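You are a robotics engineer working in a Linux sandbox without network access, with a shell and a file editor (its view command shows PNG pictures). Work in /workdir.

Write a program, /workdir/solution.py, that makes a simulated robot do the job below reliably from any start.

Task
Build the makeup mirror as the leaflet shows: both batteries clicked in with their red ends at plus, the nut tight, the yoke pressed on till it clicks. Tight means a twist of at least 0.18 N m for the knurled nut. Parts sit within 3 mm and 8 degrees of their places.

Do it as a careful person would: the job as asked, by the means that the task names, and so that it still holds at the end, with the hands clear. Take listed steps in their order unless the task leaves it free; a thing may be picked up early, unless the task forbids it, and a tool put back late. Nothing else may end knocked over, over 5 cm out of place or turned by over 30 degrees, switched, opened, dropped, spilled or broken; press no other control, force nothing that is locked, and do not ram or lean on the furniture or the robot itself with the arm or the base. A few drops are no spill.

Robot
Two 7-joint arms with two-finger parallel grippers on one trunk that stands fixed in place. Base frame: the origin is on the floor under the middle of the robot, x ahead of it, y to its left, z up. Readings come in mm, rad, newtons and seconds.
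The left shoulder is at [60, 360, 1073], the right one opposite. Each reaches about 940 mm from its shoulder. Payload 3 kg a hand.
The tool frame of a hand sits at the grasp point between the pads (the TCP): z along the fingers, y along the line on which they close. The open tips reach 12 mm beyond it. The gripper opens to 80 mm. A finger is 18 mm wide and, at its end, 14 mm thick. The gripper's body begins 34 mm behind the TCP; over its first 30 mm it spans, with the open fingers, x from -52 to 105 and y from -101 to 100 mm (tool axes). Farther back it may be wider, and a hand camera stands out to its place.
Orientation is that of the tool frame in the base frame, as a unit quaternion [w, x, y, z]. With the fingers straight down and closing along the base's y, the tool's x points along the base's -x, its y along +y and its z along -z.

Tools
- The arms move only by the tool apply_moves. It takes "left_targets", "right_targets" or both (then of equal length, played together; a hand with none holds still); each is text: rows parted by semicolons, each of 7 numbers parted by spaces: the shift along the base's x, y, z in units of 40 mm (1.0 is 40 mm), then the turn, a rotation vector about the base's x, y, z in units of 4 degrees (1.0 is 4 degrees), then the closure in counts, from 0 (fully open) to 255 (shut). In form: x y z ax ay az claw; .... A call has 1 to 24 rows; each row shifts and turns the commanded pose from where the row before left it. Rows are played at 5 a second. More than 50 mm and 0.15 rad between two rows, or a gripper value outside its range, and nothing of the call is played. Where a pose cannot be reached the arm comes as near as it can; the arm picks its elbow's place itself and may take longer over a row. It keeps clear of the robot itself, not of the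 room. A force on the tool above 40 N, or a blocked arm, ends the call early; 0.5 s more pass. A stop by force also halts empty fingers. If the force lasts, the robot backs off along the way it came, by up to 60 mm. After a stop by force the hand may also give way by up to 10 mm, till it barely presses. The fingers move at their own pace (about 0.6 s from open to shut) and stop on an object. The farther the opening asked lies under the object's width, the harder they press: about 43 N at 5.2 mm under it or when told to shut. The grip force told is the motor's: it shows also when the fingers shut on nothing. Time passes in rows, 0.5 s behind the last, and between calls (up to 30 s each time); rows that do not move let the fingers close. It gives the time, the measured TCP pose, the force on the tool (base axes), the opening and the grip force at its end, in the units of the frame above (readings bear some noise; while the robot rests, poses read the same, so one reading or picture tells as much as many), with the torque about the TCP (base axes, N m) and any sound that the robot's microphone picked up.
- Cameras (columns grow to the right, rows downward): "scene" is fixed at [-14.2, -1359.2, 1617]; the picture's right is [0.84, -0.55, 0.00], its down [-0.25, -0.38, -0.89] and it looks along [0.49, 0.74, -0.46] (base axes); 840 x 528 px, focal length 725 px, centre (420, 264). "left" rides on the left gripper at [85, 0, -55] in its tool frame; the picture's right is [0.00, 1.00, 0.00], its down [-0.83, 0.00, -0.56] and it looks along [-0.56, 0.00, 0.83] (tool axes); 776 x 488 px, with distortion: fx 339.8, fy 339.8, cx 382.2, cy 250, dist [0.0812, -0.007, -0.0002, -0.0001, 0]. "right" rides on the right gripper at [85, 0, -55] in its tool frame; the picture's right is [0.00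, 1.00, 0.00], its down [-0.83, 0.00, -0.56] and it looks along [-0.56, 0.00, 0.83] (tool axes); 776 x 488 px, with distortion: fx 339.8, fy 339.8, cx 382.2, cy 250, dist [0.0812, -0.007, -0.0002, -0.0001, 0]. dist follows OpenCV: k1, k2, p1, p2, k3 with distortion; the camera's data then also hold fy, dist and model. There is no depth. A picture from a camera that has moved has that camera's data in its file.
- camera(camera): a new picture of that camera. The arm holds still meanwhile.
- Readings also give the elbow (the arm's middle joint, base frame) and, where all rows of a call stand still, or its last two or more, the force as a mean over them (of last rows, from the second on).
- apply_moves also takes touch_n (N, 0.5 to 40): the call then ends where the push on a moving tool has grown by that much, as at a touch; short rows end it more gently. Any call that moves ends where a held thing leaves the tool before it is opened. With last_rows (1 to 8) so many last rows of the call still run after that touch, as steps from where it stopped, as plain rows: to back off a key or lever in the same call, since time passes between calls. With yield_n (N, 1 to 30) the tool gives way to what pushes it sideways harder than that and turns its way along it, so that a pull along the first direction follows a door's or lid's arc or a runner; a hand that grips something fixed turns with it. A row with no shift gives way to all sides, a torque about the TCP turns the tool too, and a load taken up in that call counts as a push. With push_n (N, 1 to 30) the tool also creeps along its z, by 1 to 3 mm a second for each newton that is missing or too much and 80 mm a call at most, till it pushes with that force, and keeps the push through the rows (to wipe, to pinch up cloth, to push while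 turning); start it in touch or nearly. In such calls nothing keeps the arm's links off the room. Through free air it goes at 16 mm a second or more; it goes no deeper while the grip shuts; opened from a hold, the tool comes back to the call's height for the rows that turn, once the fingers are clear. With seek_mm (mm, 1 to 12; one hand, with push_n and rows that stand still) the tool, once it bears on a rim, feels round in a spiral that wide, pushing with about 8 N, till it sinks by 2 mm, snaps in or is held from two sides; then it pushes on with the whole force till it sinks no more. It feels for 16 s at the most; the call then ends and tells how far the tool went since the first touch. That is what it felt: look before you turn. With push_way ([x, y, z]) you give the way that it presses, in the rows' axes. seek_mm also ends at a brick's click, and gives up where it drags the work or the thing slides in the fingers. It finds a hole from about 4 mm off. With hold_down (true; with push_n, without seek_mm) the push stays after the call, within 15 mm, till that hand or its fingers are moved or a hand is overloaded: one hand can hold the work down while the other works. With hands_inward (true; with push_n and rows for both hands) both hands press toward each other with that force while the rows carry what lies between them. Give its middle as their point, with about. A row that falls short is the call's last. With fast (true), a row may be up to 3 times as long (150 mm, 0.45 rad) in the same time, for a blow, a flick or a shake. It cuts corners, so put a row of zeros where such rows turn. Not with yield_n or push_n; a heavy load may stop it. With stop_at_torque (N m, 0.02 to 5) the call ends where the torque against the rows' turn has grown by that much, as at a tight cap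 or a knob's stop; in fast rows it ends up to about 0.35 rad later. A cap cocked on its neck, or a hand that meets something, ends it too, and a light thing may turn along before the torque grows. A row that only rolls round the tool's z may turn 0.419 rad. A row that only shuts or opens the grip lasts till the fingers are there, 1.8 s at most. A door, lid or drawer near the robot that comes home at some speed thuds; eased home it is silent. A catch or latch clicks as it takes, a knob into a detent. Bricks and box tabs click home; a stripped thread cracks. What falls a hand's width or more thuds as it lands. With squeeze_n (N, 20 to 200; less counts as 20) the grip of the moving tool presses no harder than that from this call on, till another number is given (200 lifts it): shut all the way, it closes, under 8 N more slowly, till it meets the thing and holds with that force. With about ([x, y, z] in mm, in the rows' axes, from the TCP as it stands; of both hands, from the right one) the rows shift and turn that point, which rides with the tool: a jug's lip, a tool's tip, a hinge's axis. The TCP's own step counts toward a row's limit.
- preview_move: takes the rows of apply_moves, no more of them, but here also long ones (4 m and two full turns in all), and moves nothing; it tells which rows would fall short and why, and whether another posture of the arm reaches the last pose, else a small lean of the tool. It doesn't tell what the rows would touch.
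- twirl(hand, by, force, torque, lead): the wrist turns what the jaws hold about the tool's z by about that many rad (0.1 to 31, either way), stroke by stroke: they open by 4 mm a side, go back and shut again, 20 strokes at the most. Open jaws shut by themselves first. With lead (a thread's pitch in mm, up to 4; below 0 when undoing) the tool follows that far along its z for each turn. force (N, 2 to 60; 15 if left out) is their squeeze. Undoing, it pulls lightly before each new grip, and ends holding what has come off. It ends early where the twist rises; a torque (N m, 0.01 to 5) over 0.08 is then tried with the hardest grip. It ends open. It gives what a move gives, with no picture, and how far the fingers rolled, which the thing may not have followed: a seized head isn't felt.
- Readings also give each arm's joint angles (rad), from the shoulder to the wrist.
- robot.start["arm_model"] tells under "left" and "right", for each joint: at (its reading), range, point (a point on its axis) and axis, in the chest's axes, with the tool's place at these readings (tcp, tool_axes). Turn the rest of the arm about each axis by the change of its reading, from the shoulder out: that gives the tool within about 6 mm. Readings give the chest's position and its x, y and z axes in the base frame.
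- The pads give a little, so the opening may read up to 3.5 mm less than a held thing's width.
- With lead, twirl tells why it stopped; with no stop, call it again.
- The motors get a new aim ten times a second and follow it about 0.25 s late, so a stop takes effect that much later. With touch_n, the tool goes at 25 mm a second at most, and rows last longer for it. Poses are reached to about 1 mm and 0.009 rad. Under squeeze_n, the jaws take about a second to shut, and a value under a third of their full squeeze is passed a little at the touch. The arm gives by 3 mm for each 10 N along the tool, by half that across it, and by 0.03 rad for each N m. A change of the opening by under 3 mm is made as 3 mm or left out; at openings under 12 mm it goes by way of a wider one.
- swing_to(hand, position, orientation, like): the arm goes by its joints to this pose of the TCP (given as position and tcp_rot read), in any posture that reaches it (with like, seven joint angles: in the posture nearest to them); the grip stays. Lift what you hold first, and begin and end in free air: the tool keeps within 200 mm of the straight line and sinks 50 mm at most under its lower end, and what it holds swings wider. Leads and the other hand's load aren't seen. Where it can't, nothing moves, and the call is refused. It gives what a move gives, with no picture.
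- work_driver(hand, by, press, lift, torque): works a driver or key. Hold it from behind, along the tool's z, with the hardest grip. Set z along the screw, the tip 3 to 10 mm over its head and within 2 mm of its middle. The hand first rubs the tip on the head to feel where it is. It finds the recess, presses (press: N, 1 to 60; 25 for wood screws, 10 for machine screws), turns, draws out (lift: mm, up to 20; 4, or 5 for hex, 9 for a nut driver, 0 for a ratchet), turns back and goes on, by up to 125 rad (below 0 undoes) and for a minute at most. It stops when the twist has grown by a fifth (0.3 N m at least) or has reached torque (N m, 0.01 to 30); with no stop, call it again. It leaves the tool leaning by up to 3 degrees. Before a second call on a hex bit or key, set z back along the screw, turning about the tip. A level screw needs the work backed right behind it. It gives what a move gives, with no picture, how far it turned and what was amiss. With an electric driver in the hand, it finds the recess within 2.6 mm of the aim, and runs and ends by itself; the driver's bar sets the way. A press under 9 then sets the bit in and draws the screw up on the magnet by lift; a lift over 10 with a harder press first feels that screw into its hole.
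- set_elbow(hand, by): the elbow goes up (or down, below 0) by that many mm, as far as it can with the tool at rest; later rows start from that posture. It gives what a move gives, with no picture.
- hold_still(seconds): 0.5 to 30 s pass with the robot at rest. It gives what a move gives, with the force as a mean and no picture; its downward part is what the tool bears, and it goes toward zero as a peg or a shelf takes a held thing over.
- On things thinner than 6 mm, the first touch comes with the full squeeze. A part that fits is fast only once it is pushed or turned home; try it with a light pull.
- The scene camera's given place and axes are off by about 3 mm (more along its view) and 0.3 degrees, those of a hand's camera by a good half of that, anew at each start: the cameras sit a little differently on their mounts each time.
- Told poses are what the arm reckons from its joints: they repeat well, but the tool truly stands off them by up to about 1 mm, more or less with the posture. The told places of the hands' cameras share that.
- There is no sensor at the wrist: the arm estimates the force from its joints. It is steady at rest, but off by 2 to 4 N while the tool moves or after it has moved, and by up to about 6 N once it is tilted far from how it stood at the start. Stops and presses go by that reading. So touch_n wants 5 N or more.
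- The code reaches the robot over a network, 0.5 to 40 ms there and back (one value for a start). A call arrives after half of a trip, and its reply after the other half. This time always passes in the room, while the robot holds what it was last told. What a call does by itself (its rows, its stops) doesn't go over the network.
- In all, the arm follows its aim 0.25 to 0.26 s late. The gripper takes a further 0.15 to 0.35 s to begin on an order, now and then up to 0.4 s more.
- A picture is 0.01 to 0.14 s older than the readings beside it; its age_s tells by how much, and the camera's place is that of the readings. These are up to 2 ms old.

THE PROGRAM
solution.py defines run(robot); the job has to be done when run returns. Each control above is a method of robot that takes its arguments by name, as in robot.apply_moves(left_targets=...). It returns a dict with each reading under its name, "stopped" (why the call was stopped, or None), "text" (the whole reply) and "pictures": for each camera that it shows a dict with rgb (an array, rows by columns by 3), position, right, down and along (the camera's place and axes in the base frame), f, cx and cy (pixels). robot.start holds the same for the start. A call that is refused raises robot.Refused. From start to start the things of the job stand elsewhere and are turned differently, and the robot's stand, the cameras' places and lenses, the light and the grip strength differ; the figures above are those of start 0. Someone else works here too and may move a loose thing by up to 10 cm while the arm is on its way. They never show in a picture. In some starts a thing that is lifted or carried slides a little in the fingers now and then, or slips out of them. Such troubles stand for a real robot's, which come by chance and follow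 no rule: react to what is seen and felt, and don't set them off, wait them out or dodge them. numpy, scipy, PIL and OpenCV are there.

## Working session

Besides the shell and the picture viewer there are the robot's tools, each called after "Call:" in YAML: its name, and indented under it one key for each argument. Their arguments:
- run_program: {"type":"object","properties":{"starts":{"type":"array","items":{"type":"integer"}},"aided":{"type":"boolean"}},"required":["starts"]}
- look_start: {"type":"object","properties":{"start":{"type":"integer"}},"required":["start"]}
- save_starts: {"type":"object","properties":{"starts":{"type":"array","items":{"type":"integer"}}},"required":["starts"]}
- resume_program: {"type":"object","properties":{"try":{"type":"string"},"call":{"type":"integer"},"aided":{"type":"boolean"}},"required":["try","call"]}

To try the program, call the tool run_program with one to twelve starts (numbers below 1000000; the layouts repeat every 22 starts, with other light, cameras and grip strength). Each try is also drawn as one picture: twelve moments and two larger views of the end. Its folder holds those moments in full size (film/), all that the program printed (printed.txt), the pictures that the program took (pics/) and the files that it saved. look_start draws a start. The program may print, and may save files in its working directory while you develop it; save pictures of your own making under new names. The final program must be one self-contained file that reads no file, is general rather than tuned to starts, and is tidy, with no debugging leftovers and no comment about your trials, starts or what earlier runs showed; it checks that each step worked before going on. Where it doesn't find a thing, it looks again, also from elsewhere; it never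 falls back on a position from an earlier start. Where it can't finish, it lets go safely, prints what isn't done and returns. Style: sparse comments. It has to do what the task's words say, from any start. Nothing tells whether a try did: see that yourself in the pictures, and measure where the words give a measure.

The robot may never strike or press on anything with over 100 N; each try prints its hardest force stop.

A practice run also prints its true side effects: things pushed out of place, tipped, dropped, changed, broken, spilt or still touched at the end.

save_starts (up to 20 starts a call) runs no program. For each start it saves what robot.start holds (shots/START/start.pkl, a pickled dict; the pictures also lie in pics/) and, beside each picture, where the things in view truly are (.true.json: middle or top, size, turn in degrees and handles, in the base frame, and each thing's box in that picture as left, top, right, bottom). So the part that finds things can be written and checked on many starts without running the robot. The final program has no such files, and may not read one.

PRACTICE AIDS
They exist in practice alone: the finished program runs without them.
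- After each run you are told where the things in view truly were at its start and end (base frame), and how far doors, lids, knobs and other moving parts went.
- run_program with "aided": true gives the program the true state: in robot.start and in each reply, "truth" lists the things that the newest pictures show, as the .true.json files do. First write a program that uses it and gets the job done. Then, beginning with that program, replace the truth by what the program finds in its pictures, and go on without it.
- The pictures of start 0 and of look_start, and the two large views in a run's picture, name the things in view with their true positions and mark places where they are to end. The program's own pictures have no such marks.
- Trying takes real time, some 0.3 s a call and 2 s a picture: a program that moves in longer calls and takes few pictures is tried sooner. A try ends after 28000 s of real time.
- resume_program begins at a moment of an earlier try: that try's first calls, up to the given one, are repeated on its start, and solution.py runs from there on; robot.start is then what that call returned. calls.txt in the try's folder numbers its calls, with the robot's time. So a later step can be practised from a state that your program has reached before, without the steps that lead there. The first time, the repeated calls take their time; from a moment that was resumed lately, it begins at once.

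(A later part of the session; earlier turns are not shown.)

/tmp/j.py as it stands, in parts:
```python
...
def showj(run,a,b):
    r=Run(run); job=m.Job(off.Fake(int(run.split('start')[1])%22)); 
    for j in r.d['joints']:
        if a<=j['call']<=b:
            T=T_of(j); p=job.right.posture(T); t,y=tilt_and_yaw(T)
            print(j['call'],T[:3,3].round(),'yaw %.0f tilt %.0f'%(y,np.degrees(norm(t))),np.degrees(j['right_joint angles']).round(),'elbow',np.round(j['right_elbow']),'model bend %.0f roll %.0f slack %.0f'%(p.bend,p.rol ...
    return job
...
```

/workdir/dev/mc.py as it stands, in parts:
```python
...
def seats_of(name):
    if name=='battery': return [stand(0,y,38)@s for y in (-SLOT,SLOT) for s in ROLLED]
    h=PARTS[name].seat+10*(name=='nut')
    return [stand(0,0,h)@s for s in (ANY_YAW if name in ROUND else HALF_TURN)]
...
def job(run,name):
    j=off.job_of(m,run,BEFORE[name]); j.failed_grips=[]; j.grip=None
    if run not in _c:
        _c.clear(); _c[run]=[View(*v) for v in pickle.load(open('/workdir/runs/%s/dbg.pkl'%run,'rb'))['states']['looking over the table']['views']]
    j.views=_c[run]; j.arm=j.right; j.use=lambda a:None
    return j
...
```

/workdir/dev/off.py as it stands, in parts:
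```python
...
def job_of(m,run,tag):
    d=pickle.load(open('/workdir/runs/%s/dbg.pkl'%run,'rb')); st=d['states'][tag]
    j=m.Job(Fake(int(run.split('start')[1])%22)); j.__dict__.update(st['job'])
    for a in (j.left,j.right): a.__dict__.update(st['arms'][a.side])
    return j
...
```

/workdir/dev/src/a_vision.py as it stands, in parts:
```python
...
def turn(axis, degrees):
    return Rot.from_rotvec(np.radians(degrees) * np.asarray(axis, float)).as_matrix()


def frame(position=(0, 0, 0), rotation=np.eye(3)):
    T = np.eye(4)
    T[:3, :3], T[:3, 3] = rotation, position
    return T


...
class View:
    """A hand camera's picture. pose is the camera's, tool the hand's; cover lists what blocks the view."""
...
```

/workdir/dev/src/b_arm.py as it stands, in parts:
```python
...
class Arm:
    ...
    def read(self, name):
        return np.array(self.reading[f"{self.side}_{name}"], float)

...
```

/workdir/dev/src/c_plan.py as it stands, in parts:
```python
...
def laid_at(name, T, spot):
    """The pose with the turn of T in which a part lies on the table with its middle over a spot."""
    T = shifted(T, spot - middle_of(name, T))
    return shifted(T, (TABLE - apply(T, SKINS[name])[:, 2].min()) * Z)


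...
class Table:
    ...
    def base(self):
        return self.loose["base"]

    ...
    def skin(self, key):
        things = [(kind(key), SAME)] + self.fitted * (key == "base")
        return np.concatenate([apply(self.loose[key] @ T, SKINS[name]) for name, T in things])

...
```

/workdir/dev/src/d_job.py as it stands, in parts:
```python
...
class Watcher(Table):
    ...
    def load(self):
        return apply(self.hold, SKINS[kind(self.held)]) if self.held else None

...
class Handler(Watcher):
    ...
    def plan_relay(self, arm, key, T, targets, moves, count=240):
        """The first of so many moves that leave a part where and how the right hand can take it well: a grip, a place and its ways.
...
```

```bash
cd /workdir; cat /tmp/j.py; cat dev/mc.py; cat dev/off.py; cat dev/dv.py
```

```text
exec(open('/workdir/dev/dv.py').read())
import sys
def T_of(j,s='right'): return frame(j[s+'_position'],Rot.from_quat(np.roll(j[s+'_tcp_rot'],-1)).as_matrix())
def showj(run,a,b):
    r=Run(run); job=m.Job(off.Fake(int(run.split('start')[1])%22)); 
    for j in r.d['joints']:
        if a<=j['call']<=b:
            T=T_of(j); p=job.right.posture(T); t,y=tilt_and_yaw(T)
            print(j['call'],T[:3,3].round(),'yaw %.0f tilt %.0f'%(y,np.degrees(norm(t))),np.degrees(j['right_joint angles']).round(),'elbow',np.round(j['right_elbow']),'model bend %.0f roll %.0f slack %.0f'%(p.bend,p.roll,job.right.slack(T)))
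    return job
if __name__=='__main__':
    job=showj('032_start5',255,326); print(job.right.roll_range); print(np.degrees(job.robot.start['arm_model']['right']['range']).round())
# offline Monte Carlo of the regrasp planner: mc.py name count [seed]
exec(open('/workdir/dev/dv.py').read())
import time,collections
RUNS=['028_start%d'%s for s in (9,11,12,13,14,15,17,18,19,20)]+['026_start%d'%s for s in (0,5,6,7)]
BEFORE={'battery':'readying the base','cover':'the second battery','column':'the cover','nut':'the column','yoke':'reading the blade','head':'the yoke'}
off.Fake.preview_move=lambda s,**k:{'text':'every row is in reach'}
class Done(Exception): pass
def seats_of(name):
    if name=='battery': return [stand(0,y,38)@s for y in (-SLOT,SLOT) for s in ROLLED]
    h=PARTS[name].seat+10*(name=='nut')
    return [stand(0,0,h)@s for s in (ANY_YAW if name in ROUND else HALF_TURN)]
_c={}
def job(run,name):
    j=off.job_of(m,run,BEFORE[name]); j.failed_grips=[]; j.grip=None
    if run not in _c:
        _c.clear(); _c[run]=[View(*v) for v in pickle.load(open('/workdir/runs/%s/dbg.pkl'%run,'rb'))['states']['looking over the table']['views']]
    j.views=_c[run]; j.arm=j.right; j.use=lambda a:None
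    return j
def trial(run,name,rng,lay,given=None):
    j=job(run,name); key='battery 1' if name=='battery' else name
    a,b=j.loose[key][:3,3],j.base[:3,3]; tree=cKDTree(j.obstacles(key)[:,:2])
    while True:
        spot=(a+rng.uniform(0,1.1)*(b-a)+rng.normal(size=3)*45)*(1,1,0); T=laid_at(name,frame(rotation=turn(Z,rng.uniform(0,360)))@lay,spot)
        if spot[0]>540 and tree.query(apply(T,SKINS[name])[:,:2])[0].min()>2.5: break
    if name=='battery' and rng.random()<.5:   # rolls till it meets something
        d=T[:3,1]*rng.choice([-1,1])
        for _ in range(120):
            if tree.query(apply(shifted(T,d),SKINS[name])[:,:2])[0].min()<1.5 or T[0,3]<540: break
            T=shifted(T,d)
    T=T if given is None else given; j.loose[key]=T; steps=[]
    def pick(k,g): steps.append('w%.0f'%g.width); j.last=g
    def put_down(place,ways): j.loose[key]=place; steps.append('put')
    def shove(k):
        p=j.plan_shove(j.right,k)
        if p is None: raise m.Trouble('x')
        steps.append('shove-'+p[0][:4]); j.loose[p[0]]=shifted(j.loose[p[0]],p[2]-10*unit(p[2]))
        targets[:]=[j.base@s for s in seats_of(name)]
    targets=[]
    j.shove=shove; j.pick,j.put_down=pick,put_down; j.pull_rest=lambda t:None; t=time.time()
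    class Again(Exception): pass
    def shove2(k): shove(k); raise Again
    j.shove=shove2; r=None
    for _ in range(4):
        try: j.fetch([key],seats_of(name)); r=' '.join(steps); break
        except Again: pass
        except m.Trouble as e: break
    r=r or 'FAIL '+' '.join(steps)
    return r,time.time()-t,T
if __name__=='__main__':
    name=sys.argv[1]; rng=np.random.default_rng(int(sys.argv[3]) if len(sys.argv)>3 else 0)
    lays=[l for l,_ in PARTS[name].lays]
    lays={"head":lays[2:],'yoke':lays[1:]}.get(name,lays)
    C=collections.defaultdict(list)
    for run in RUNS:
        for i,lay in enumerate(lays):
            for _ in range(int(sys.argv[2])):
                r,t,T=trial(run,name,rng,lay); C[i,r].append(t)
                if 'FAIL' in r: print(run,name,i,r,T[:3,3].round(),round(heading(T[:,0])),'%.0fs'%t,flush=True)
    for k in sorted(C): print(name,k,len(C[k]),'t mean %.1f max %.1f'%(np.mean(C[k]),np.max(C[k])))
import sys,pickle,importlib.util,numpy as np,os
def load(path='/workdir/solution.py'):
    spec=importlib.util.spec_from_file_location('sol',path); m=importlib.util.module_from_spec(spec); sys.modules['sol']=m; spec.loader.exec_module(m)
    m.log=lambda *a: print(*a)
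    return m
class Fake:
    Refused=Exception
    def __init__(s,start): s.start=pickle.load(open('/workdir/shots/%d/start.pkl'%start,'rb')); s.truth=[]
def job_of(m,run,tag):
    d=pickle.load(open('/workdir/runs/%s/dbg.pkl'%run,'rb')); st=d['states'][tag]
    j=m.Job(Fake(int(run.split('start')[1])%22)); j.__dict__.update(st['job'])
    for a in (j.left,j.right): a.__dict__.update(st['arms'][a.side])
    return j
def true_job(m,s):
    import layouts
    L=layouts.layout(s); j=m.Job(Fake(s)); j.wall=520.
    def P(n,z): t=L[n]; return m.frame((*t['centre'][:2],z),m.turn(m.Z,t['yaw']))
    j.loose={'base':P('mirror base',740),'cover':P('battery cover',740),'column':P('column',740),'nut':P('knurled nut',740),'yoke':P('yoke',752),'head':P('mirror head',813),'battery 1':P('b0',755),'battery 2':P('b1',755)}
    j.rests={'yoke':j.loose['yoke'],'head':j.loose['head'],'battery':P('battery rest',755)}
    f='/workdir/dev/leaflets.pkl'
    if os.path.exists(f) and s%22 in pickle.load(open(f,'rb')): j.loose['leaflet']=pickle.load(open(f,'rb'))[s%22]
    return j
# dev: load the views of a run with truth
import sys,glob,json,pickle,os; sys.path.insert(0,'/workdir/dev')
import off, numpy as np, cv2
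from PIL import Image
m=off.load(); m.log=lambda *a:None
globals().update({k:v for k,v in m.__dict__.items() if not k.startswith('__')})
np.set_printoptions(precision=2,suppress=True,linewidth=170)
def rundir(run): return sorted(glob.glob('/workdir/runs/%s'%run) or glob.glob('/workdir/runs/%s*'%run))[0]
def pic(f):
    p=json.load(open(f[:-4]+'.json')); p['rgb']=np.array(Image.open(f).convert('RGB')); return p
class Run:
    def __init__(s,run):
        s.dir=rundir(run); s.d=pickle.load(open(s.dir+'/dbg.pkl','rb'))
        s.files=[(f[:-5]+'.png',json.load(open(f))) for f in sorted(glob.glob(s.dir+'/pics/*.json')) if 'scene' not in f and 'true' not in f]
        s.calls={v['call']:v for v in s.d['views']}
    def view(s,call):
        v=s.calls[call]; c=[(f,j) for f,j in s.files if v['side'] in os.path.basename(f)]
        f=min(c,key=lambda fj:norm(np.array(fj[1]['position'])-v['at'])+1e-4*abs(int(os.path.basename(fj[0])[:3])-call))[0]
        V=View(pic(f),v['pose'],v['tool'],[(fingers(v['width']),v['tool'])]); V.truth=v['truth']; V.file=f; V.width=v['width']; V.call=call; return V
    def fits(s,name=None): return [f for f in s.d['fits'] if name is None or f['name'].startswith(name)]
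def overlay(v,items,size=500,pad=1.2,rot=True,dots=True):
    Q=[]
    for solids,T in items:
        eye=apply(inv(T),v.eye); W=apply(T,outline(solids,eye,norm(eye)/90)[0]); Q.append(v.project(W[v.sees(W)]))
    q=np.concatenate(Q)
    if len(q)==0: return np.zeros((size,size,3),np.uint8)
    mid=(q.min(0)+q.max(0))/2; k=size/(max((q.max(0)-q.min(0)).max(),30)*pad)*(-1 if rot else 1)
    M=np.array([[k,0,size/2-k*mid[0]],[0,k,size/2-k*mid[1]]])
    im=cv2.warpAffine(v.picture['rgb'],M,(size,size),flags=cv2.INTER_CUBIC)
    if dots:
      for p in q@M[:,:2].T+M[:,2]: cv2.circle(im,(int(round(p[0]*8)),int(round(p[1]*8))),8,(0,255,0),-1,cv2.LINE_AA,3)
    return im
def show(ims,cols=2,out='/tmp/a.png'):
    ims=list(ims)
    while len(ims)%cols: ims.append(np.zeros_like(ims[0]))
    Image.fromarray(np.vstack([np.hstack(ims[i:i+cols]) for i in range(0,len(ims),cols)])).save(out)
```

```bash
cd /workdir; cat > /tmp/a.py <<'E'
exec(open('/tmp/j.py').read().split("if __name__")[0])
showj('038_start37',1183,1225)
print()
E
python3 /tmp/a.py | cut -c1-170; dev/lg 038_start36 '===== the yoke' 200 | grep -E "TROUBLE|relay|note|shove |poor|=====|DROP" | cut -c1-150 | head -30;  dev/lg 038_start33 '===== the yoke' 200 | grep -E "TROUBLE|relay|note|shove |poor|=====|DROP" | cut -c1-150 | head -40
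```

```text
1185 [ 689. -317.  905.] yaw -91 tilt 34 [ 10.  22.  -7. 120.  67.  26.  36.] elbow [ 252. -336. 1336.] model bend 24 roll 35 slack 34
1186 [ 687. -318.  826.] yaw -136 tilt 45 [  6.  32.  -5. 117. 100.  31.  47.] elbow [ 296. -342. 1298.] model bend 29 roll 44 slack 39
1188 [ 688. -314.  778.] yaw -136 tilt 45 [  6.  38.  -4. 113. 106.  31.  41.] elbow [ 320. -339. 1270.] model bend 29 roll 45 slack 39
1190 [ 688. -314.  778.] yaw -135 tilt 45 [  6.  39.  -4. 113. 106.  31.  41.] elbow [ 320. -339. 1269.] model bend 29 roll 45 slack 39
1191 [ 688. -314.  757.] yaw -136 tilt 45 [  6.  41.  -4. 112. 108.  32.  39.] elbow [ 330. -339. 1255.] model bend 29 roll 43 slack 39
1192 [ 687. -314.  757.] yaw -136 tilt 45 [  6.  41.  -4. 112. 107.  32.  39.] elbow [ 330. -340. 1256.] model bend 30 roll 43 slack 40
1193 [ 688. -314.  781.] yaw -136 tilt 45 [  6.  38.  -4. 114. 105.  31.  42.] elbow [ 318. -340. 1272.] model bend 29 roll 46 slack 39
1201 [ 590. -298. 1045.] yaw 131 tilt 58 [-78.  61.  95. 116. 148. -28.  67.] elbow [ 195. -611. 1232.] model bend 44 roll -200 slack 12
1202 [ 689. -274.  869.] yaw 110 tilt 60 [-57.  84.  78.  93. 139. -26.  74.] elbow [ 298. -583. 1091.] model bend 47 roll -199 slack 16
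1204 [ 688. -274.  865.] yaw 108 tilt 59 [-58.  79.  75.  96. 140. -21.  77.] elbow [ 296. -582. 1113.] model bend 43 roll -197 slack 21
1205 [ 688. -275.  849.] yaw 108 tilt 59 [-57.  81.  75.  96. 139. -21.  76.] elbow [ 297. -583. 1101.] model bend 44 roll -199 slack 15
1206 [ 688. -275.  849.] yaw 108 tilt 59 [-57.  81.  75.  96. 139. -21.  76.] elbow [ 297. -583. 1101.] model bend 44 roll -199 slack 14
1207 [ 655. -274.  879.] yaw 108 tilt 59 [-62.  74.  75. 105. 142. -18.  79.] elbow [ 275. -596. 1141.] model bend 44 roll -197 slack 20
1208 [ 655. -274.  879.] yaw 108 tilt 59 [-62.  74.  75. 105. 142. -18.  79.] elbow [ 275. -596. 1141.] model bend 44 roll -197 slack 20
1210 [ 655. -274.  879.] yaw 108 tilt 59 [-62.  74.  75. 105. 142. -18.  79.] elbow [ 275. -596. 1141.] model bend 44 roll -197 slack 20
1211 [ 655. -274.  879.] yaw 108 tilt 59 [-62.  74.  75. 105. 142. -18.  79.] elbow [ 275. -596. 1141.] model bend 44 roll -197 slack 20
1212 [ 635. -274.  900.] yaw 108 tilt 59 [-65.  70.  77. 111. 144. -16.  80.] elbow [ 258. -602. 1166.] model bend 43 roll -196 slack 23
1219 [ 591. -338.  983.] yaw 74 tilt 41 [-69.  46.  76. 109. 162. -33. 111.] elbow [ 221. -555. 1280.] model bend 34 roll -133 slack 44
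1220 [ 590. -339.  984.] yaw 74 tilt 41 [-69.  45.  76. 110. 162. -32. 111.] elbow [ 218. -554. 1282.] model bend 34 roll -133 slack 44
1221 [ 589. -340.  985.] yaw 73 tilt 41 [-70.  45.  76. 110. 162. -33. 111.] elbow [ 217. -554. 1284.] model bend 34 roll -132 slack 44
1222 [ 589. -341.  985.] yaw 72 tilt 40 [-69.  44.  76. 110. 163. -33. 112.] elbow [ 217. -552. 1285.] model bend 34 roll -131 slack 44
1223 [ 588. -340.  985.] yaw 72 tilt 40 [-70.  44.  76. 110. 163. -33. 112.] elbow [ 217. -552. 1286.] model bend 34 roll -131 slack 44
1224 [ 588. -340.  985.] yaw 72 tilt 40 [-70.  44.  76. 110. 163. -33. 112.] elbow [ 217. -552. 1286.] model bend 34 roll -131 slack 44
1225 [ 585. -340.  996.] yaw 73 tilt 40 [-71.  43.  78. 111. 163. -33. 112.] elbow [ 210. -549. 1293.] model bend 34 roll -130 slack 44

[374] ===== the yoke
[393] DROPPED head (827.1 -456.3 955.1)
[393] TROUBLE the mirror head dropped on purpose
[409] note head (733.8 -474.2 749.7) 52.3 err (-0.2 0.8 1.7) yaw -0.7
[413] relay right 1
[436] TROUBLE the mirror head the head is not where it was
[445] way poor [-35, -35]
[452] TROUBLE the mirror head a pose was out of reach
[460] way poor [-45]
[467] TROUBLE the mirror head a pose was out of reach
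[475] TROUBLE the mirror head there is no free way
[483] TROUBLE the mirror head there is no free way
[491] TROUBLE the mirror head there is no free way
[499] TROUBLE the mirror head there is no free way
[507] TROUBLE the mirror head there is no free way
[515] TROUBLE the mirror head there is no free way
[517] ===== gave up
[523] TROUBLE clearing the hand there is no free way
[531] TROUBLE clearing the hand there is no free way
[539] TROUBLE clearing the hand there is no free way
[547] TROUBLE clearing the hand there is no free way
[555] TROUBLE clearing the hand there is no free way
[563] TROUBLE clearing the hand there is no free way
[571] TROUBLE clearing the hand there is no free way
[579] TROUBLE clearing the hand there is no free way
[587] TROUBLE clearing the hand there is no free way
[595] TROUBLE clearing the hand there is no free way
[303] ===== the yoke
[322] DROPPED head (685.0 -239.5 1045.7)
[322] TROUBLE the mirror head dropped on purpose
[337] note head (821.7 -316.8 748.9) -16.4 err (-1.3 0.2 0.9) yaw -0.4
[339] shove base (695.4 -305.7 757.0) (-22.6 128.0 0.0)
[349] TROUBLE the mirror head the head could not be gripped where it was
[364] note base (647.8 -104.9 740.3) 0.9 err (-2.0 -0.1 0.8) yaw -21.1
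[382] note head (821.8 -317.2 748.4) 163.9 err (-1.2 -0.2 0.4) yaw -0.1
[448] relay right None
[537] relay right None
[625] relay right None
[648] TROUBLE the mirror head the head cannot be gripped where it is
[717] relay right None
[805] relay right None
[894] relay right None
[917] TROUBLE the mirror head the head cannot be gripped where it is
[988] relay right None
[1077] relay right None
[1166] relay right None
[1188] TROUBLE the mirror head the head cannot be gripped where it is
[1257] relay right None
[1345] relay right None
[1435] relay right None
[1457] TROUBLE the mirror head the head cannot be gripped where it is
[1526] relay right None
[1614] relay right None
[1703] relay right None
[1726] TROUBLE the mirror head the head cannot be gripped where it is
[1798] relay right None
[1888] relay right None
[1976] relay right None
[2000] TROUBLE the mirror head the head cannot be gripped where it is
[2069] relay right None
[2158] relay right None
[2247] relay right None
[2270] TROUBLE the mirror head the head cannot be gripped where it is
[2339] relay right None
[2428] relay right None
[2517] relay right None
[2539] TROUBLE the mirror head the head cannot be gripped where it is
```

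```bash
cd /workdir; sed -n 1,75p dev/src/a_vision.py; grep -n "^def \|^class \|^[A-Z_]* = " dev/src/a_vision.py | sed -n 20,100p | cut -c1-150; cat dev/src/a2_parts.py
```

```text
import collections
import functools
import itertools
import math
import re
from dataclasses import dataclass

import cv2
import numpy as np
from scipy import ndimage
from scipy.spatial import cKDTree
from scipy.spatial.transform import Rotation as Rot

X, Y, Z = np.eye(3)
SIDES = (-1, 1)
TABLE = 740.0
inv = np.linalg.inv
norm = np.linalg.norm


# ---------------------------------------------------------------- geometry

def turn(axis, degrees):
    return Rot.from_rotvec(np.radians(degrees) * np.asarray(axis, float)).as_matrix()


def frame(position=(0, 0, 0), rotation=np.eye(3)):
    T = np.eye(4)
    T[:3, :3], T[:3, 3] = rotation, position
    return T


def nudge(six):
    return frame(six[:3], Rot.from_rotvec(six[3:], degrees=True).as_matrix())


def six_of(T):
    return np.r_[T[:3, 3], Rot.from_matrix(T[:3, :3]).as_rotvec(degrees=True)]


def apply(T, points):
    return np.asarray(points, float) @ T[:3, :3].T + T[:3, 3]


def unit(v):
    return v / np.maximum(norm(v, axis=-1, keepdims=True), 1e-9)


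def wrap(degrees):
    return (degrees + 180) % 360 - 180


def heading(v):
    return math.degrees(math.atan2(v[1], v[0]))


def line(a, b, spacing):
    a, b = np.asarray(a, float), np.asarray(b, float)
    n = max(2, round(norm(b - a) / spacing))
    share = (np.arange(n) + 1) / (n + 1)
    return a + share[:, None] * (b - a), np.tile(unit(b - a), (n, 1))


def ring(radius, height, count=12):
    angle = np.arange(count) * 2 * np.pi / count
    return np.c_[radius * np.cos(angle), radius * np.sin(angle), np.full(count, height)]


def mirrored(*points):
    return [(s * x, t * y, z) for x, y, z in points for s in SIDES for t in (SIDES if y else (1,))]


def grid_of(xs, ys, zs):
    return np.stack(np.meshgrid(xs, ys, zs), -1).reshape(-1, 3).astype(float)

171:def hidden(solids, T, eye, points, shrink):
182:def outline(solids, eye, spacing):
188:def fingers(width):
196:def camera_pose(picture):
201:class View:
258:def edge_terms(solids, T, pivot, view, reach):
275:def nearest_edges(across, clean, reach):
285:def best_nudge(slopes, clean, reach, spread):
302:def fit(solids, T, views, spread, pivot=None, search=8):
330:def best(fits):
334:PADS = [Stroke((x0, side * y0, z0), (x1, side * y1, z1)) for side in SIDES for x0, y0, z0, x1, y1, z1 in (
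339:def yoke_arc(degrees):
344:def across(radius, half, shown="abs", solid=True):
348:SLOT = 27.0
349:ROD = [post(5.4, 16, 76, "s"), post(5.9, 76, 92, "s"), post(5, 92, 94, "")]
350:BLADE = [Box((-4.35, 4.35), (-2.35, 2.35), (94, 108))]
351:HOLDERS = [solid for y in (-SLOT, SLOT) for s in SIDES for solid in (
357:BASE = [post(64.8, 0, 15.7, "b"), circle(57.7, 16)] + HOLDERS + ROD + BLADE
358:BATTERY = [Cylinder((-24.5, 0, 0), (11.5, 0, 0), 7), Cylinder((11.5, 0, 0), (24, 0, 0), 7, "bs")]
359:COVER = [post(64.8, 0, 24, "ab"), post(13.7, 24, 38.8, "bs"), circle(6.2, 38.8)]
360:COLUMN = [post(10.92, 0.6, 24.3)] + [circle(r, 12.45 + s * h) for s in SIDES for r, h in ((6.11, 11.65), (7.23, 12.5), (10.45, 12.5))]
361:NUT = [post(15.55, 0, 11.9, "ab"), circle(6.2, 11.9), circle(7.5, 0)]
362:YOKE = [post(10.45, 0.3, 20.7)] + [solid for s in SIDES for solid in (
365:HEAD = [across(57.8, 5), across(53.75, 8.2, "ab"), across(43.6, 8.2, "ab", solid=False)] + [
369:def ramp(values, low, high):
373:def wood_colour(view):
382:def colour_maps(rgb, wood):
397:def detect(probes, stance, yaws, views, area, cell, count=3):
435:def carve(colours, views, area, known, cell=3):
452:def detect_tilted(probes, views, area, known, count=8, cell=3):


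# ---------------------------------------------------------------- finding the parts

def on_table(height, rotation=np.eye(3)):
    return frame((0, 0, TABLE + height), rotation)


def upright_ring(radius, y, angles):
    return [(radius * math.sin(a), y, radius * math.cos(a)) for a in np.radians(angles)]


@dataclass
class Stance:
    """A way for a thing to lie: the (colour, points) that show it, its pose at the origin, and the yaws and
    heights to try."""
    colours: list
    pose: np.ndarray
    yaws: range = range(1)
    lifts: tuple = (0,)


SHEET = frame((0, 0, 0), turn(X, -30))
LEAFLET = [Box((-211, 211), (0, 2), (0, 305))]
SOLIDS = {"leaflet": LEAFLET, "base": BASE, "head": HEAD, "yoke": YOKE, "cover": COVER, "battery": BATTERY, "nut": NUT,
          "column": COLUMN, "battery rest": [Box((-45, 45), (-40, 40), (-15, -7))],
          "yoke rest": [Box((-40, 40), (-40, 40), (-12, 0)), post(4, 0, 15)],
          "head rest": [Box((-85, 85), (-40, 40), (-73, -61))] + [Box((60 * s, 77 * s), (-9, 9), (-61, 5.5)) for s in SIDES]}
BATTERY_COLOURS = [("blue", grid_of(range(-20, 8, 6), 0, 0)), ("red", grid_of((15, 19, 22), 0, 0)),
                   ("no blue", grid_of((-18, -6, 6), (-12, 12), 0))]
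YOKE_COLOURS = [("copper", [yoke_arc(a) for a in range(-75, 76, 10)]), ("copper", ring(6, 18, 6)),
                ("copper", mirrored((74.5, 0, 90), (68, 7, 90), (62, 7, 90)))]
COVER_COLOURS = [("white", np.r_[ring(60, 24, 16), ring(35, 24, 8)]), ("no white", ring(80, 14, 16)),
                 ("no copper", ring(66, 20, 16)), ("white", ring(30, 24, 16))]
NUT_COLOURS = [("brass", ring(11, 12)), ("no brass", ring(22, 10))]
COLUMN_COLOURS = [("copper", np.r_[ring(8.8, 24, 8), ring(4, 6, 4)]), ("no copper", ring(19, 20))]
LAID_OUT = {
    "leaflet": Stance([("white", grid_of(range(-200, 201, 50), 0, (8, 40))), ("white", grid_of((-204, 204), 0, (8, 40))),
                       ("wood", grid_of(range(-200, 201, 25), -9, -5)), ("no white", grid_of((-220, 220), -2, (-3, 3)))],
                      on_table(0) @ SHEET, range(-135, -44, 2)),
    "base": Stance([("copper", ring(61.5, 16, 16)), ("white", ring(53, 16, 16)), ("no white", ring(70, 16))], on_table(0)),
    "head": Stance([("copper", upright_ring(58, 0, range(-70, 71, 14))), ("white", upright_ring(49, 8, range(0, 360, 20))),
                    ("no white", upright_ring(38, 8, range(0, 360, 30))), ("no wood", mirrored((66, 0, 7)))],
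                   on_table(73), range(0, 360, 5)),
    "yoke": Stance(YOKE_COLOURS + [("no copper", mirrored((18, 14, 16), (35, 14, 24), (48, 14, 34)))], on_table(12), range(0, 180, 3)),
    "cover": Stance(COVER_COLOURS, on_table(0)),
    "battery": Stance(BATTERY_COLOURS, on_table(15), range(0, 360, 10)),
    "nut": Stance(NUT_COLOURS + [("no white", ring(26, 10))], on_table(0)),
    "column": Stance(COLUMN_COLOURS + [("dark", ring(2, 24, 4)), ("no white", ring(26, 12))], on_table(0)),
}
ON_ITS_SIDE = turn(Y, 90)
FALLEN = {
    "base": [LAID_OUT["base"]],
    "head": [Stance(LAID_OUT["head"].colours, on_table(73), range(0, 360, 5), (0, 106)),
             Stance([("copper", upright_ring(56, 5, range(0, 360, 20))), ("white", upright_ring(49, 8, range(0, 360, 20))),
                     ("no white", upright_ring(38, 8, range(0, 360, 30))), ("brass", mirrored((64, 0, 3), (68, 0, -3)))],
                    on_table(8.2, turn(X, 90)), range(0, 180, 4), (0, 12))],
    "yoke": [Stance(LAID_OUT["yoke"].colours, on_table(0), range(0, 180, 3), (0, 12, 94)),
             Stance(YOKE_COLOURS + [("no copper", mirrored((18, 0, 32), (35, 0, 42), (25, 0, 2), (48, 0, 14), (45, 0, 75)))],
                    on_table(10.4, turn(X, 91)), range(0, 360, 3), (0, 12))],
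    "cover": [Stance(COVER_COLOURS, on_table(0), lifts=(0, 16))],
    "battery": [Stance(BATTERY_COLOURS, on_table(7), range(0, 360, 10), (0, 8, 16, 24))],
    "nut": [Stance(NUT_COLOURS, on_table(0), lifts=(0, 12, 40, 80, 90)),
            Stance([("brass", grid_of(0, (-11, -5, 5, 11), (3, 9))), ("no brass", grid_of(0, (-9, 0, 9), (-14, 26)))],
                   on_table(15.5, ON_ITS_SIDE), range(0, 180, 10))],
    "column": [Stance(COLUMN_COLOURS + [("no copper", ring(2, 24, 4))], on_table(0), lifts=(0, 12, 40, 55)),
               Stance([("copper", grid_of(-6, (-6, 0, 6), (3, 12, 21))), ("no copper", grid_of(0, (-17, 17), (3, 12, 21))),
                       ("no copper", grid_of(0, (-7, 0, 7), (-12, 37)))], on_table(10.8, ON_ITS_SIDE), range(0, 180, 10), (0, 12, 40))],
    "head rest": [Stance([("no wood", mirrored((78, 33, -61), (40, 33, -61), (0, 33, -61), (30, 0, -61))),
                          ("wood", mirrored((95, 25, -73), (60, 50, -73), (0, 50, -73)))], on_table(73), range(0, 180, 3))],
}
TILTED = {
    "head": [("copper", upright_ring(56, 4, range(0, 360, 20))), ("white", upright_ring(49, 8, range(0, 360, 20))),
             ("brass", mirrored((65, 0, 0)))],
    "yoke": [("copper", [yoke_arc(a) for a in range(-75, 76, 10)] + mirrored((68, 0, 75), (68, 0, 87), (4, 0, 4), (4, 0, 17)))],
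    "cover": [("white", np.r_[ring(62, 22), ring(62, 4), ring(35, 23, 6), ring(10, 37, 6)])],
    "battery": BATTERY_COLOURS[:2],
    "nut": [("brass", np.r_[ring(14, 2), ring(14, 10)])],
    "column": [("copper", np.r_[ring(9, 2), ring(9, 23)])],
}
SKINS = {name: np.concatenate([solid.skin(14 if name == "leaflet" else 6) for solid in solids if solid.solid])
         for name, solids in SOLIDS.items()}
ON_TABLE = np.array([4, 4, 0.8, 0.2, 0.2, 4])
ANYHOW = np.array([5, 5, 6, 8, 8, 8])
ROUND = ("cover", "column", "nut")
WHOLE_TABLE = (400, 1130), (-720, 480)


def upright_pivot(T):
    return frame(T[:3, 3])


def middle_of(name, T):
    return apply(T, SKINS[name].mean(0))


def levelled(name, T):
    """The same pose, rolled so that the y axis of a lying cylinder is level."""
    if name != "battery" and (name not in ROUND or abs(T[2, 2]) > 0.999):
        return T
    axis = T[:3, 0 if name == "battery" else 2]
    side = unit(np.cross(Z, axis))
    columns = [axis, side, np.cross(axis, side)] if name == "battery" else [np.cross(side, axis), side, axis]
    return frame(T[:3, 3], np.column_stack(columns))


def settled(name, T):
    """The same pose, raised if it reaches into the table."""
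    return shifted(T, max(0, TABLE - apply(T, SKINS[name])[:, 2].min()) * Z)


def sightings(name, stances, views, area=WHOLE_TABLE, known=None):
    """The poses in which a thing seems to lie in an area, the likeliest first; also those in which it leans on known points."""
    found = []
    for stance, lift in [(stance, lift) for stance in stances for lift in stance.lifts]:
        for score, T in detect(stance.colours, shifted(stance.pose, lift * Z), stance.yaws, views, area, 3):
            if score > 0.6:
                near = sorted(views, key=lambda view: norm(view.eye - T[:3, 3]))[:4]
                T, share = fit(SOLIDS[name], T, near, ON_TABLE, upright_pivot(T))
                found.append((score ** 2 * share, T))
    for score, T in detect_tilted(TILTED[name], views, area, known) if known and name in TILTED else ():
        T, share = fit(SOLIDS[name], T, views, ANYHOW, frame(middle_of(name, T)), 10)
        skin = apply(T, SKINS[name])
        if skin[:, 2].min() > TABLE - 4:
            found.append((score ** 2 * share * (0.8 if known.query(skin)[0].min() < 7 else 0.6), T))
    found.sort(key=lambda pair: -pair[0])
    log('sightings', name, ' '.join('%.2f %s z%.2f' % (m, f1(T[:3, 3]), T[2, 2]) for m, T in found[:4]))  #D
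    poses = [T for merit, T in found if merit > 0.13]
    spots = np.array([middle_of(name, T)[:2] for T in poses])
    return [T for i, T in enumerate(poses) if (norm(spots[:i] - spots[i], axis=1) > 13).all()]
```

```bash
cd /workdir; cat > /tmp/p.py <<'E'
import sys; sys.argv=['x']
exec(open('/workdir/dev/mc.py').read().split("if __name__")[0])
import cProfile,pstats
j=job('038_start33','head') if 0 else off.job_of(m,'038_start33','the yoke')
j.views=[View(*v) for v in pickle.load(open('/workdir/runs/038_start33/dbg.pkl','rb'))['states']['looking over the table']['views']]
j.arm=j.right; j.loose['head']=laid_at('head',frame(rotation=turn(Z,46)@turn(X,90)),np.array([738,-266,0.]))
print({k:len(j.skin(k)) for k in j.loose})
tg=[j.base@s for s in seats_of('head')]
p=cProfile.Profile(); p.enable(); r=j.plan_relay(j.right,'head',j.loose['head'],tg,1,100); p.disable()
print(r and r[0])
pstats.Stats(p).sort_stats('cumtime').print_stats(22)
E
python3 /tmp/p.py | cut -c1-150 | grep -v '^$'
```

```text
{'leaflet': 1472, 'base': 3508, 'head': 1251, 'head rest': 2320, 'yoke rest': 924, 'battery rest': 765}
None
         21553 function calls in 0.024 seconds
   Ordered by: cumulative time
   List reduced from 107 to 22 due to restriction <22>
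   ncalls  tottime  percall  cumtime  percall filename:lineno(function)
        1    0.000    0.000    0.024    0.024 /workdir/solution.py:1515(plan_relay)
        1    0.001    0.001    0.024    0.024 /workdir/solution.py:980(grips_on)
        8    0.000    0.000    0.023    0.003 /workdir/solution.py:959(effort)
       20    0.001    0.000    0.013    0.001 /workdir/solution.py:673(posture)
        4    0.000    0.000    0.012    0.003 /workdir/solution.py:950(room)
       16    0.000    0.000    0.010    0.001 /workdir/solution.py:692(slack)
        8    0.002    0.000    0.007    0.001 /workdir/solution.py:832(distance_to)
      308    0.005    0.000    0.005    0.000 {method 'reduce' of 'numpy.ufunc' objects}
       20    0.000    0.000    0.003    0.000 {method 'max' of 'numpy.ndarray' objects}
      212    0.001    0.000    0.002    0.000 /workdir/solution.py:45(unit)
        8    0.001    0.000    0.001    0.000 /workdir/solution.py:839(distance_to_limb)
        8    0.000    0.000    0.001    0.000 {method 'all' of 'numpy.ndarray' objects}
       48    0.001    0.000    0.001    0.000 /workdir/solution.py:41(apply)
       60    0.000    0.000    0.000    0.000 /workdir/solution.py:23(turn)
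```

```bash
cd /workdir; dev/lg 038_start36 '^\[413\]' 200 | sed -n 1,45p | grep -v "way \|preview" | cut -c1-175; echo; dev/lg 038_start37 '^\[1201\]' 200 | sed -n 1,16p | cut -c1-175; grep -h "relay right 1" -A45 runs/038_start{24,27,41,42}/log.txt | grep -E "relay|measure|TROUBLE" | cut -c1-150
```

```text
[413] plan right head 5.5 w 16.0 yaw -0 tilt 15 yaw -13 tilt 30
[413] relay right 1
[417]   mv r t600 30 (686.9 -532.2 825.0) y-128 e (-0.6 -0.4 -1.0) 0.5 F (-2.5 -2.2 2.4) Tz 0.13 w79.7  
[418] look r head (734 -475 748) y-127 t90
[418] measure 0.74 head (733.9 -472.3 748.7) 52.4 err (-0.1 2.7 0.7) yaw -0.6
[419]   mv r t602 5 (687.8 -531.3 778.2) y-127 e (-0.5 -0.7 0.2) 0.3 F (-2.2 -0.6 2.7) Tz -0.04 w79.7  
[420] look r head (734 -475 748) y-127 t90
[420] measure 0.67 head (733.8 -472.5 748.6) 52.6 err (-0.2 2.5 0.6) yaw -0.4
[421]   mv r t603 2 (687.6 -531.1 778.1) y-127 e (-0.2 0.2 -0.1) 0.0 F (-1.7 -0.6 1.9) Tz 0.01 w23.4  
[422]   mv r t605 7 (689.1 -531.0 756.3) y-127 e (0.4 0.1 0.3) 0.3 F (-1.1 -1.2 1.8) Tz 0.00 w23.4 touch_n=10 
[423]   mv r t606 2 (688.9 -531.0 755.9) y-127 e (-0.2 0.0 -0.4) 0.1 F (-2.3 -1.0 2.6) Tz 0.11 w15.4  
[424]   mv r t608 5 (688.9 -530.7 780.1) y-127 e (0.0 0.3 -0.8) 0.3 F (-1.2 -2.4 -0.7) Tz 0.01 w15.4  
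[425] look r head (733 -474 772) y-128 t90
[425] hold head 0.66 0.66 (-0.3 0.0 -1.2 -0.3 -0.6 0.4) (-0.3 -0.1 -1.2 -0.4 -0.6 0.4)
[425] held head (733.8 -471.7 772.4) 52.1 err (0.8 2.3 0.4) yaw 0.1
[429]   mv r t613 16 (553.7 -331.7 869.7) y-108 e (0.2 0.3 0.6) 0.3 F (-1.7 1.0 0.6) Tz -0.02 w15.4  
[430] look r head (605 -339 819) y180 t135
[430] hold head 0.80 0.77 (-0.4 0.0 -1.1 -0.3 -0.6 0.3) (-0.3 -2.5 -1.1 -1.8 -0.6 1.7)
[430] held head (605.1 -338.3 817.3) 0.5 err (0.1 0.7 -1.7) yaw 0.5
[431]   mv r t614 1 (553.0 -332.0 865.2) y-108 e (-0.5 -0.2 0.1) 0.5 F (-1.4 1.2 0.4) Tz 0.00 w15.4 touch_n=10 
[432]   mv r t616 9 (552.8 -331.3 848.8) y-108 e (-0.2 0.7 1.7) 0.3 F (-3.5 0.8 3.6) Tz 0.04 w15.4 touch_n=7 
[433]   mv r t618 2 (552.8 -331.3 848.8) y-108 e (0.0 0.0 0.0) 0.2 F (-2.7 1.1 1.3) Tz 0.03 w33.3  
[434]   mv r t619 5 (521.1 -331.9 878.9) y-108 e (-0.2 0.1 -2.0) 0.0 F (-1.5 0.6 1.2) Tz -0.09 w33.3  
[435]   mv r t621 2 (521.4 -331.9 878.8) y-108 e (0.3 0.0 -0.1) 0.0 F (-1.2 0.3 1.4) Tz -0.07 w79.7  
[436] look r head (586 -340 798) y180 t152
[436] measure 0.17 head (598.9 -341.1 797.4) 3.6 err (12.9 -1.1 -0.6) yaw 3.6
[436] TROUBLE the mirror head the head is not where it was
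[438]   mv r t623 2 (521.4 -331.9 878.8) y-108 e (0.0 0.0 0.0) 0.0 F (-1.3 0.3 1.3) Tz -0.08 w79.7  
[439]   mv r t625 6 (500.2 -332.5 899.9) y-108 e (-0.2 -0.1 -0.3) 0.1 F (-1.3 0.2 0.2) Tz 0.00 w79.7  
[446]   mv r t627 22 (500.4 -333.2 1033.8) y-108 e (-72.1 -81.6 62.3) 66.2 F (-1.8 -0.4 0.2) Tz 0.15 w79.7  
[448]   mv r t629 43 (504.3 -332.1 1028.9) y-124 e (-68.2 -80.5 57.4) 74.2 F (-2.0 0.9 1.2) Tz 0.11 w79.7  
[450]   mv r t631 41 (507.1 -330.9 1023.7) y-140 e (-65.4 -79.3 52.2) 84.9 F (-3.4 0.9 1.9) Tz 0.00 w79.7  
[452]   mv r t633 39 (509.6 -330.0 1019.8) y-152 e (-62.9 -78.4 48.3) 93.7 F (-2.3 0.8 1.9) Tz -0.04 w79.7  
[452] TROUBLE the mirror head a pose was out of reach
[454]   mv r t636 2 (509.5 -329.9 1019.9) y-152 e (0.0 0.1 0.0) 0.0 F (-2.3 0.8 2.0) Tz -0.03 w79.7  

[309] relay right 1
[313] measure 0.66 yoke (618.7 -241.4 751.3) -112.0 err (2.5 0.7 0.3) yaw -0.0
[315] measure 0.53 yoke (618.7 -241.2 751.8) -112.0 err (2.5 0.9 0.7) yaw -0.0
[331] measure 0.64 yoke (607.6 -190.6 738.5) -0.7 err (1.6 0.4 -1.0) yaw -1.7
[337] measure 0.64 yoke (609.0 -189.3 739.2) 0.3 err (2.8 1.8 -0.3) yaw -0.7
[339] measure 0.51 yoke (609.0 -189.7 739.6) -0.2 err (2.7 1.3 0.1) yaw -1.2
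[453] relay right 1
[458] measure 0.67 head (648.9 -219.7 748.8) 90.7 err (-0.1 2.3 0.8) yaw -0.3
[460] measure 0.61 head (648.4 -219.6 748.3) 90.5 err (-0.6 2.4 0.3) yaw -0.5
[476] measure 0.75 head (653.5 -218.4 796.8) -0.1 err (0.5 1.6 -1.2) yaw -0.1
[487] measure 0.67 head (655.0 -217.9 797.9) -0.3 err (2.0 2.1 -0.1) yaw -0.3
[489] measure 0.66 head (654.7 -217.7 797.7) -0.3 err (1.7 2.3 -0.3) yaw -0.3
[262] relay right 1
[266] measure 0.64 yoke (694.0 -332.6 745.9) 122.0 err (-2.2 2.9 1.0) yaw -0.0
[268] measure 0.41 yoke (694.2 -332.5 745.9) 123.5 err (-1.4 3.4 0.9) yaw 1.5
[284] measure 0.50 yoke (815.5 -325.1 739.6) -0.1 err (-1.5 0.8 0.1) yaw -0.1
[290] measure 0.54 yoke (815.8 -324.4 739.1) 0.1 err (-1.1 1.6 -0.4) yaw 0.1
[292] measure 0.46 yoke (815.6 -324.4 739.5) -0.4 err (-1.2 1.5 -0.0) yaw -0.4
[415] relay right 1
[419] measure 0.59 yoke (687.6 -189.0 750.4) -99.6 err (-0.3 -1.4 -0.5) yaw 0.4
[421] measure 0.57 yoke (687.4 -189.2 750.3) -99.7 err (-0.5 -1.6 -0.7) yaw 0.3
[437] measure 0.54 yoke (645.7 -161.5 739.6) 0.7 err (0.7 -0.4 0.1) yaw -0.3
[443] measure 0.66 yoke (645.2 -162.7 739.4) 0.8 err (0.1 -1.6 -0.1) yaw -0.2
[445] measure 0.54 yoke (645.9 -162.3 739.7) 1.1 err (0.8 -1.3 0.2) yaw 0.1
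[516] relay right 1
[520] measure 0.80 head (665.1 -361.9 747.9) 130.2 err (-0.9 -1.9 -0.1) yaw 0.2
[522] measure 0.78 head (665.2 -361.7 747.5) 130.0 err (-0.8 -1.7 -0.5) yaw -0.0
[538] measure 0.76 head (646.3 -286.7 798.5) -2.8 err (1.3 -0.7 0.5) yaw 0.2
[1323] relay right 1
[1332] measure 0.72 head (644.5 -285.5 798.4) -3.1 err (-0.5 0.5 0.4) yaw -0.1
[1334] measure 0.78 head (644.7 -285.7 797.8) -3.0 err (-0.3 0.3 -0.2) yaw -0.0
[1349] measure 0.70 head (653.5 -278.8 797.6) -134.9 err (0.5 -1.8 -0.4) yaw 0.1
[1355] measure 0.76 head (654.9 -277.4 797.8) -134.9 err (1.9 -0.4 -0.2) yaw 0.1
[1357] measure 0.77 head (654.3 -277.6 797.3) -134.9 err (1.3 -0.6 -0.7) yaw 0.1
[262] relay right 1
[267] measure 0.45 yoke (666.5 -269.7 751.4) 141.2 err (-1.0 0.7 -0.1) yaw 0.2
[269] measure 0.24 yoke (666.0 -271.2 751.1) 140.0 err (-0.9 -1.4 -0.4) yaw -1.0
[269] TROUBLE the yoke the yoke is not where it was
[289] relay right 1
[294] measure 0.46 yoke (666.7 -270.0 750.6) -38.9 err (-0.8 0.3 -0.7) yaw 0.1
[296] measure 0.21 yoke (669.8 -270.6 750.9) -38.1 err (1.8 0.1 -0.4) yaw 0.9
[296] TROUBLE the yoke the yoke is not where it was
[316] relay right 1
[321] measure 0.47 yoke (666.5 -269.1 750.6) 141.1 err (-1.0 1.1 -0.7) yaw 0.1
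[323] measure 0.21 yoke (666.8 -270.6 750.6) 140.0 err (-0.1 -0.9 -0.7) yaw -1.0
[323] TROUBLE the yoke the yoke is not where it was
[345] relay right 1
[350] measure 0.47 yoke (666.5 -269.3 751.3) -39.0 err (-1.0 0.9 0.2) yaw 0.0
[352] measure 0.18 yoke (670.9 -270.8 750.9) -37.9 err (2.8 -0.0 -0.3) yaw 1.1
[352] TROUBLE the yoke the yoke is not where it was
[372] relay right 1
[377] measure 0.47 yoke (666.6 -269.8 751.3) -39.0 err (-0.9 0.4 0.1) yaw 0.0
[379] measure 0.21 yoke (668.8 -270.3 751.2) -38.6 err (1.1 0.2 0.0) yaw 0.4
[379] TROUBLE the yoke the yoke is not where it was
[405] relay right 2
[409] measure 0.60 yoke (667.6 -270.0 751.5) 141.0 err (0.1 0.3 0.2) yaw -0.0
[411] measure 0.57 yoke (667.1 -269.8 751.4) 141.3 err (-0.6 0.6 0.2) yaw 0.3
[432] relay right 1
[437] measure 0.62 yoke (620.6 -261.8 751.5) -0.0 err (0.6 0.8 0.4) yaw -0.0
[439] measure 0.59 yoke (620.2 -261.8 751.6) -0.0 err (0.1 0.7 0.4) yaw -0.0
[456] measure 0.63 yoke (589.4 -280.0 740.0) -0.8 err (-0.6 0.9 0.5) yaw 0.2
[462] measure 0.61 yoke (589.4 -279.5 739.1) -1.2 err (-0.8 1.6 -0.4) yaw -0.2
[464] measure 0.47 yoke (590.3 -280.1 740.5) -1.7 err (0.1 0.9 1.0) yaw -0.7
[534] relay right 1
[538] measure 0.77 head (683.2 -487.0 764.9) 133.5 err (0.2 1.0 0.9) yaw 0.5
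[540] measure 0.69 head (682.8 -487.2 764.1) 132.7 err (-0.2 0.8 0.1) yaw -0.3
[544]   mv r t778 5 (634.5 -432.2 803.3) y139 e (-0.5 0.6 0.4) 0.3 F (-0.2 0.2 -0.4) Tz -0.16 w0.0  ['stopped in row 5 (right hand): the held thing le
[544] TROUBLE the mirror head stopped in row 5 (right hand): the held thing left the tool; the commanded pose is now the measured one
[565] relay right 1
[570] measure 0.76 head (680.3 -484.6 764.4) -44.9 err (0.3 1.4 0.4) yaw 0.1
[572] measure 0.66 head (680.1 -484.6 764.3) -44.9 err (0.1 1.4 0.3) yaw 0.1
[576]   mv r t828 5 (629.8 -431.9 801.6) y142 e (0.8 -0.1 0.0) 0.3 F (0.1 0.8 -0.9) Tz -0.09 w0.0  ['stopped in row 5 (right hand): the held thing lef
[576] TROUBLE the mirror head stopped in row 5 (right hand): the held thing left the tool; the commanded pose is now the measured one
[597] relay right 1
[602] measure 0.75 head (681.0 -478.4 764.0) -44.1 err (-0.0 0.6 1.0) yaw -0.1
[604] measure 0.72 head (680.6 -478.3 763.8) -44.0 err (-0.4 0.7 0.8) yaw -0.0
[613]   mv r t877 18 (630.1 -420.6 805.1) y149 e (-12.1 -72.6 -65.4) 100.3 F (0.3 0.0 -0.8) Tz 0.05 w0.0  ['stopped in row 3 (right hand): the held th
[613] TROUBLE the mirror head stopped in row 3 (right hand): the held thing left the tool; the commanded pose is now the measured one
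[636] relay right 1
[640] measure 0.83 head (675.0 -464.1 761.4) 143.6 err (-1.0 -0.1 -0.6) yaw -0.4
[642] measure 0.76 head (674.8 -463.9 761.6) 143.6 err (-1.2 0.1 -0.4) yaw -0.4
[658] measure 0.82 head (693.2 -355.9 797.6) -0.1 err (-0.8 0.1 -0.4) yaw -0.1
[664] measure 0.77 head (693.2 -356.3 796.2) -0.4 err (-0.8 -0.3 -1.8) yaw -0.4
[666] measure 0.76 head (692.7 -355.9 796.6) -0.3 err (-1.3 0.1 -1.4) yaw -0.3
```

```bash
cd /workdir; cat dev/slips.py; python3 dev/slips.py | tail -50
```

```text
import glob,re,sys
for f in sorted(glob.glob('/workdir/runs/%s*/log.txt'%(sys.argv[1] if len(sys.argv)>1 else '0'))):
    L=open(f).read().split('\n'); grip=None
    for i,l in enumerate(L):
        if ' mv ' not in l: 
            if 'TROUBLE' in l and 'slipped out' in l or 'slid in the' in l: print(f.split('/')[-2],l[:90])
            continue
        t=int(re.search(r' t(\d+)',l)[1]); 
        if 'left the tool' in l or ('passed its limit' in l and 'touch_n' not in l):
            # find the rise after the last grip
            j=i
            while j>0 and not ('touch_n=10' in L[j-2] and ' mv ' in L[j-1] and re.search(r't\d+ 2 \(',L[j-1])): j-=1
            t0=int(re.search(r' t(\d+)',L[j-1])[1]) if j else -1
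            z0=float(re.search(r'\(\S+ \S+ (\S+)\)',L[j-1])[1]) if j else 0; p=re.search(r'\((\S+) (\S+) (\S+)\)',l); p0=re.search(r'\((\S+) (\S+) (\S+)\)',L[j-1]) if j else p
            tr=next((x for x in L[i:i+3] if 'TROUBLE' in x),'')
            print(f.split('/')[-2],tr.split('TROUBLE')[-1].split(' stopped')[0],'dt',t-t0,'dz %.0f'%(float(p[3])-z0),'dxy %.0f'%(((float(p[1])-float(p0[1]))**2+(float(p[2])-float(p0[2]))**2)**.5),re.search(r'row \d+',l)[0],'LIMIT' if 'limit' in l else '')
016_start3  dt 21 dz 23 dxy 226 row 4 LIMIT
016_start3  dt 17 dz 23 dxy 208 row 5 LIMIT
017_start3  dt 18 dz 23 dxy 208 row 5 LIMIT
020_start3  dt 440 dz 755 dxy 0 row 9 LIMIT
020_start3  dt 446 dz 755 dxy 0 row 9 LIMIT
021_start3  dt 445 dz 755 dxy 0 row 9 LIMIT
021_start3  dt 450 dz 755 dxy 0 row 9 LIMIT
023_start1  the nut dt 1 dz 26 dxy 0 row 5 
023_start9  dt 30 dz 119 dxy 196 row 1 
023_start9 [170] TROUBLE the cover the cover slipped out
025_start5  the cover dt 4 dz 83 dxy 94 row 6 
025_start5  the nut dt 4 dz 90 dxy 193 row 12 
026_start6  the second battery dt 5 dz 138 dxy 181 row 15 
027_start11  dt 3 dz 125 dxy 0 row 4 
027_start11  the nut dt 2 dz 25 dxy 0 row 5 
027_start14  the column dt 1 dz 24 dxy 0 row 5 
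027_start14  dt 4 dz 148 dxy 0 row 6 
027_start14  the nut dt 4 dz 143 dxy 0 row 6 
028_start11 [221] TROUBLE the mirror head the head slid in the fingers
028_start11  the mirror head dt 2 dz 25 dxy 1 row 5 
028_start16  the first battery dt 3 dz 138 dxy 2 row 6 
028_start9  readying the base dt 4 dz 56 dxy 37 row 4 
028_start9 [48] TROUBLE readying the base the base slipped out
032_start1  readying the base dt 1 dz 18 dxy 1 row 5 LIMIT
032_start1  the nut dt 2 dz 26 dxy 0 row 5 
032_start16  the first battery dt 3 dz 27 dxy 57 row 7 
032_start16  the yoke dt 1 dz 25 dxy 0 row 5 
033_start2  the second battery dt 6 dz 54 dxy 301 row 19 
033_start2  the column dt 4 dz 104 dxy 74 row 6 
033_start4  the first battery dt 4 dz 83 dxy 248 row 11 
033_start4  the second battery dt 7 dz 105 dxy 281 row 20 
034_start21  the yoke dt 3 dz 52 dxy 18 row 3 
034_start6  the column dt 5 dz 42 dxy 225 row 10 
036_start10  the column dt 4 dz 90 dxy 14 row 6 
036_start4  the second battery dt 4 dz 28 dxy 165 row 8 
036_start4  the cover dt 2 dz 24 dxy 0 row 5 
036_start4  the nut dt 4 dz 21 dxy 109 row 5 
038_start41  the first battery dt 1 dz 25 dxy 0 row 5 
038_start42  the mirror head dt 1 dz 25 dxy 1 row 5 
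038_start42  the mirror head dt 2 dz 25 dxy 1 row 5 
038_start42  the mirror head dt 4 dz 29 dxy 6 row 3 
```

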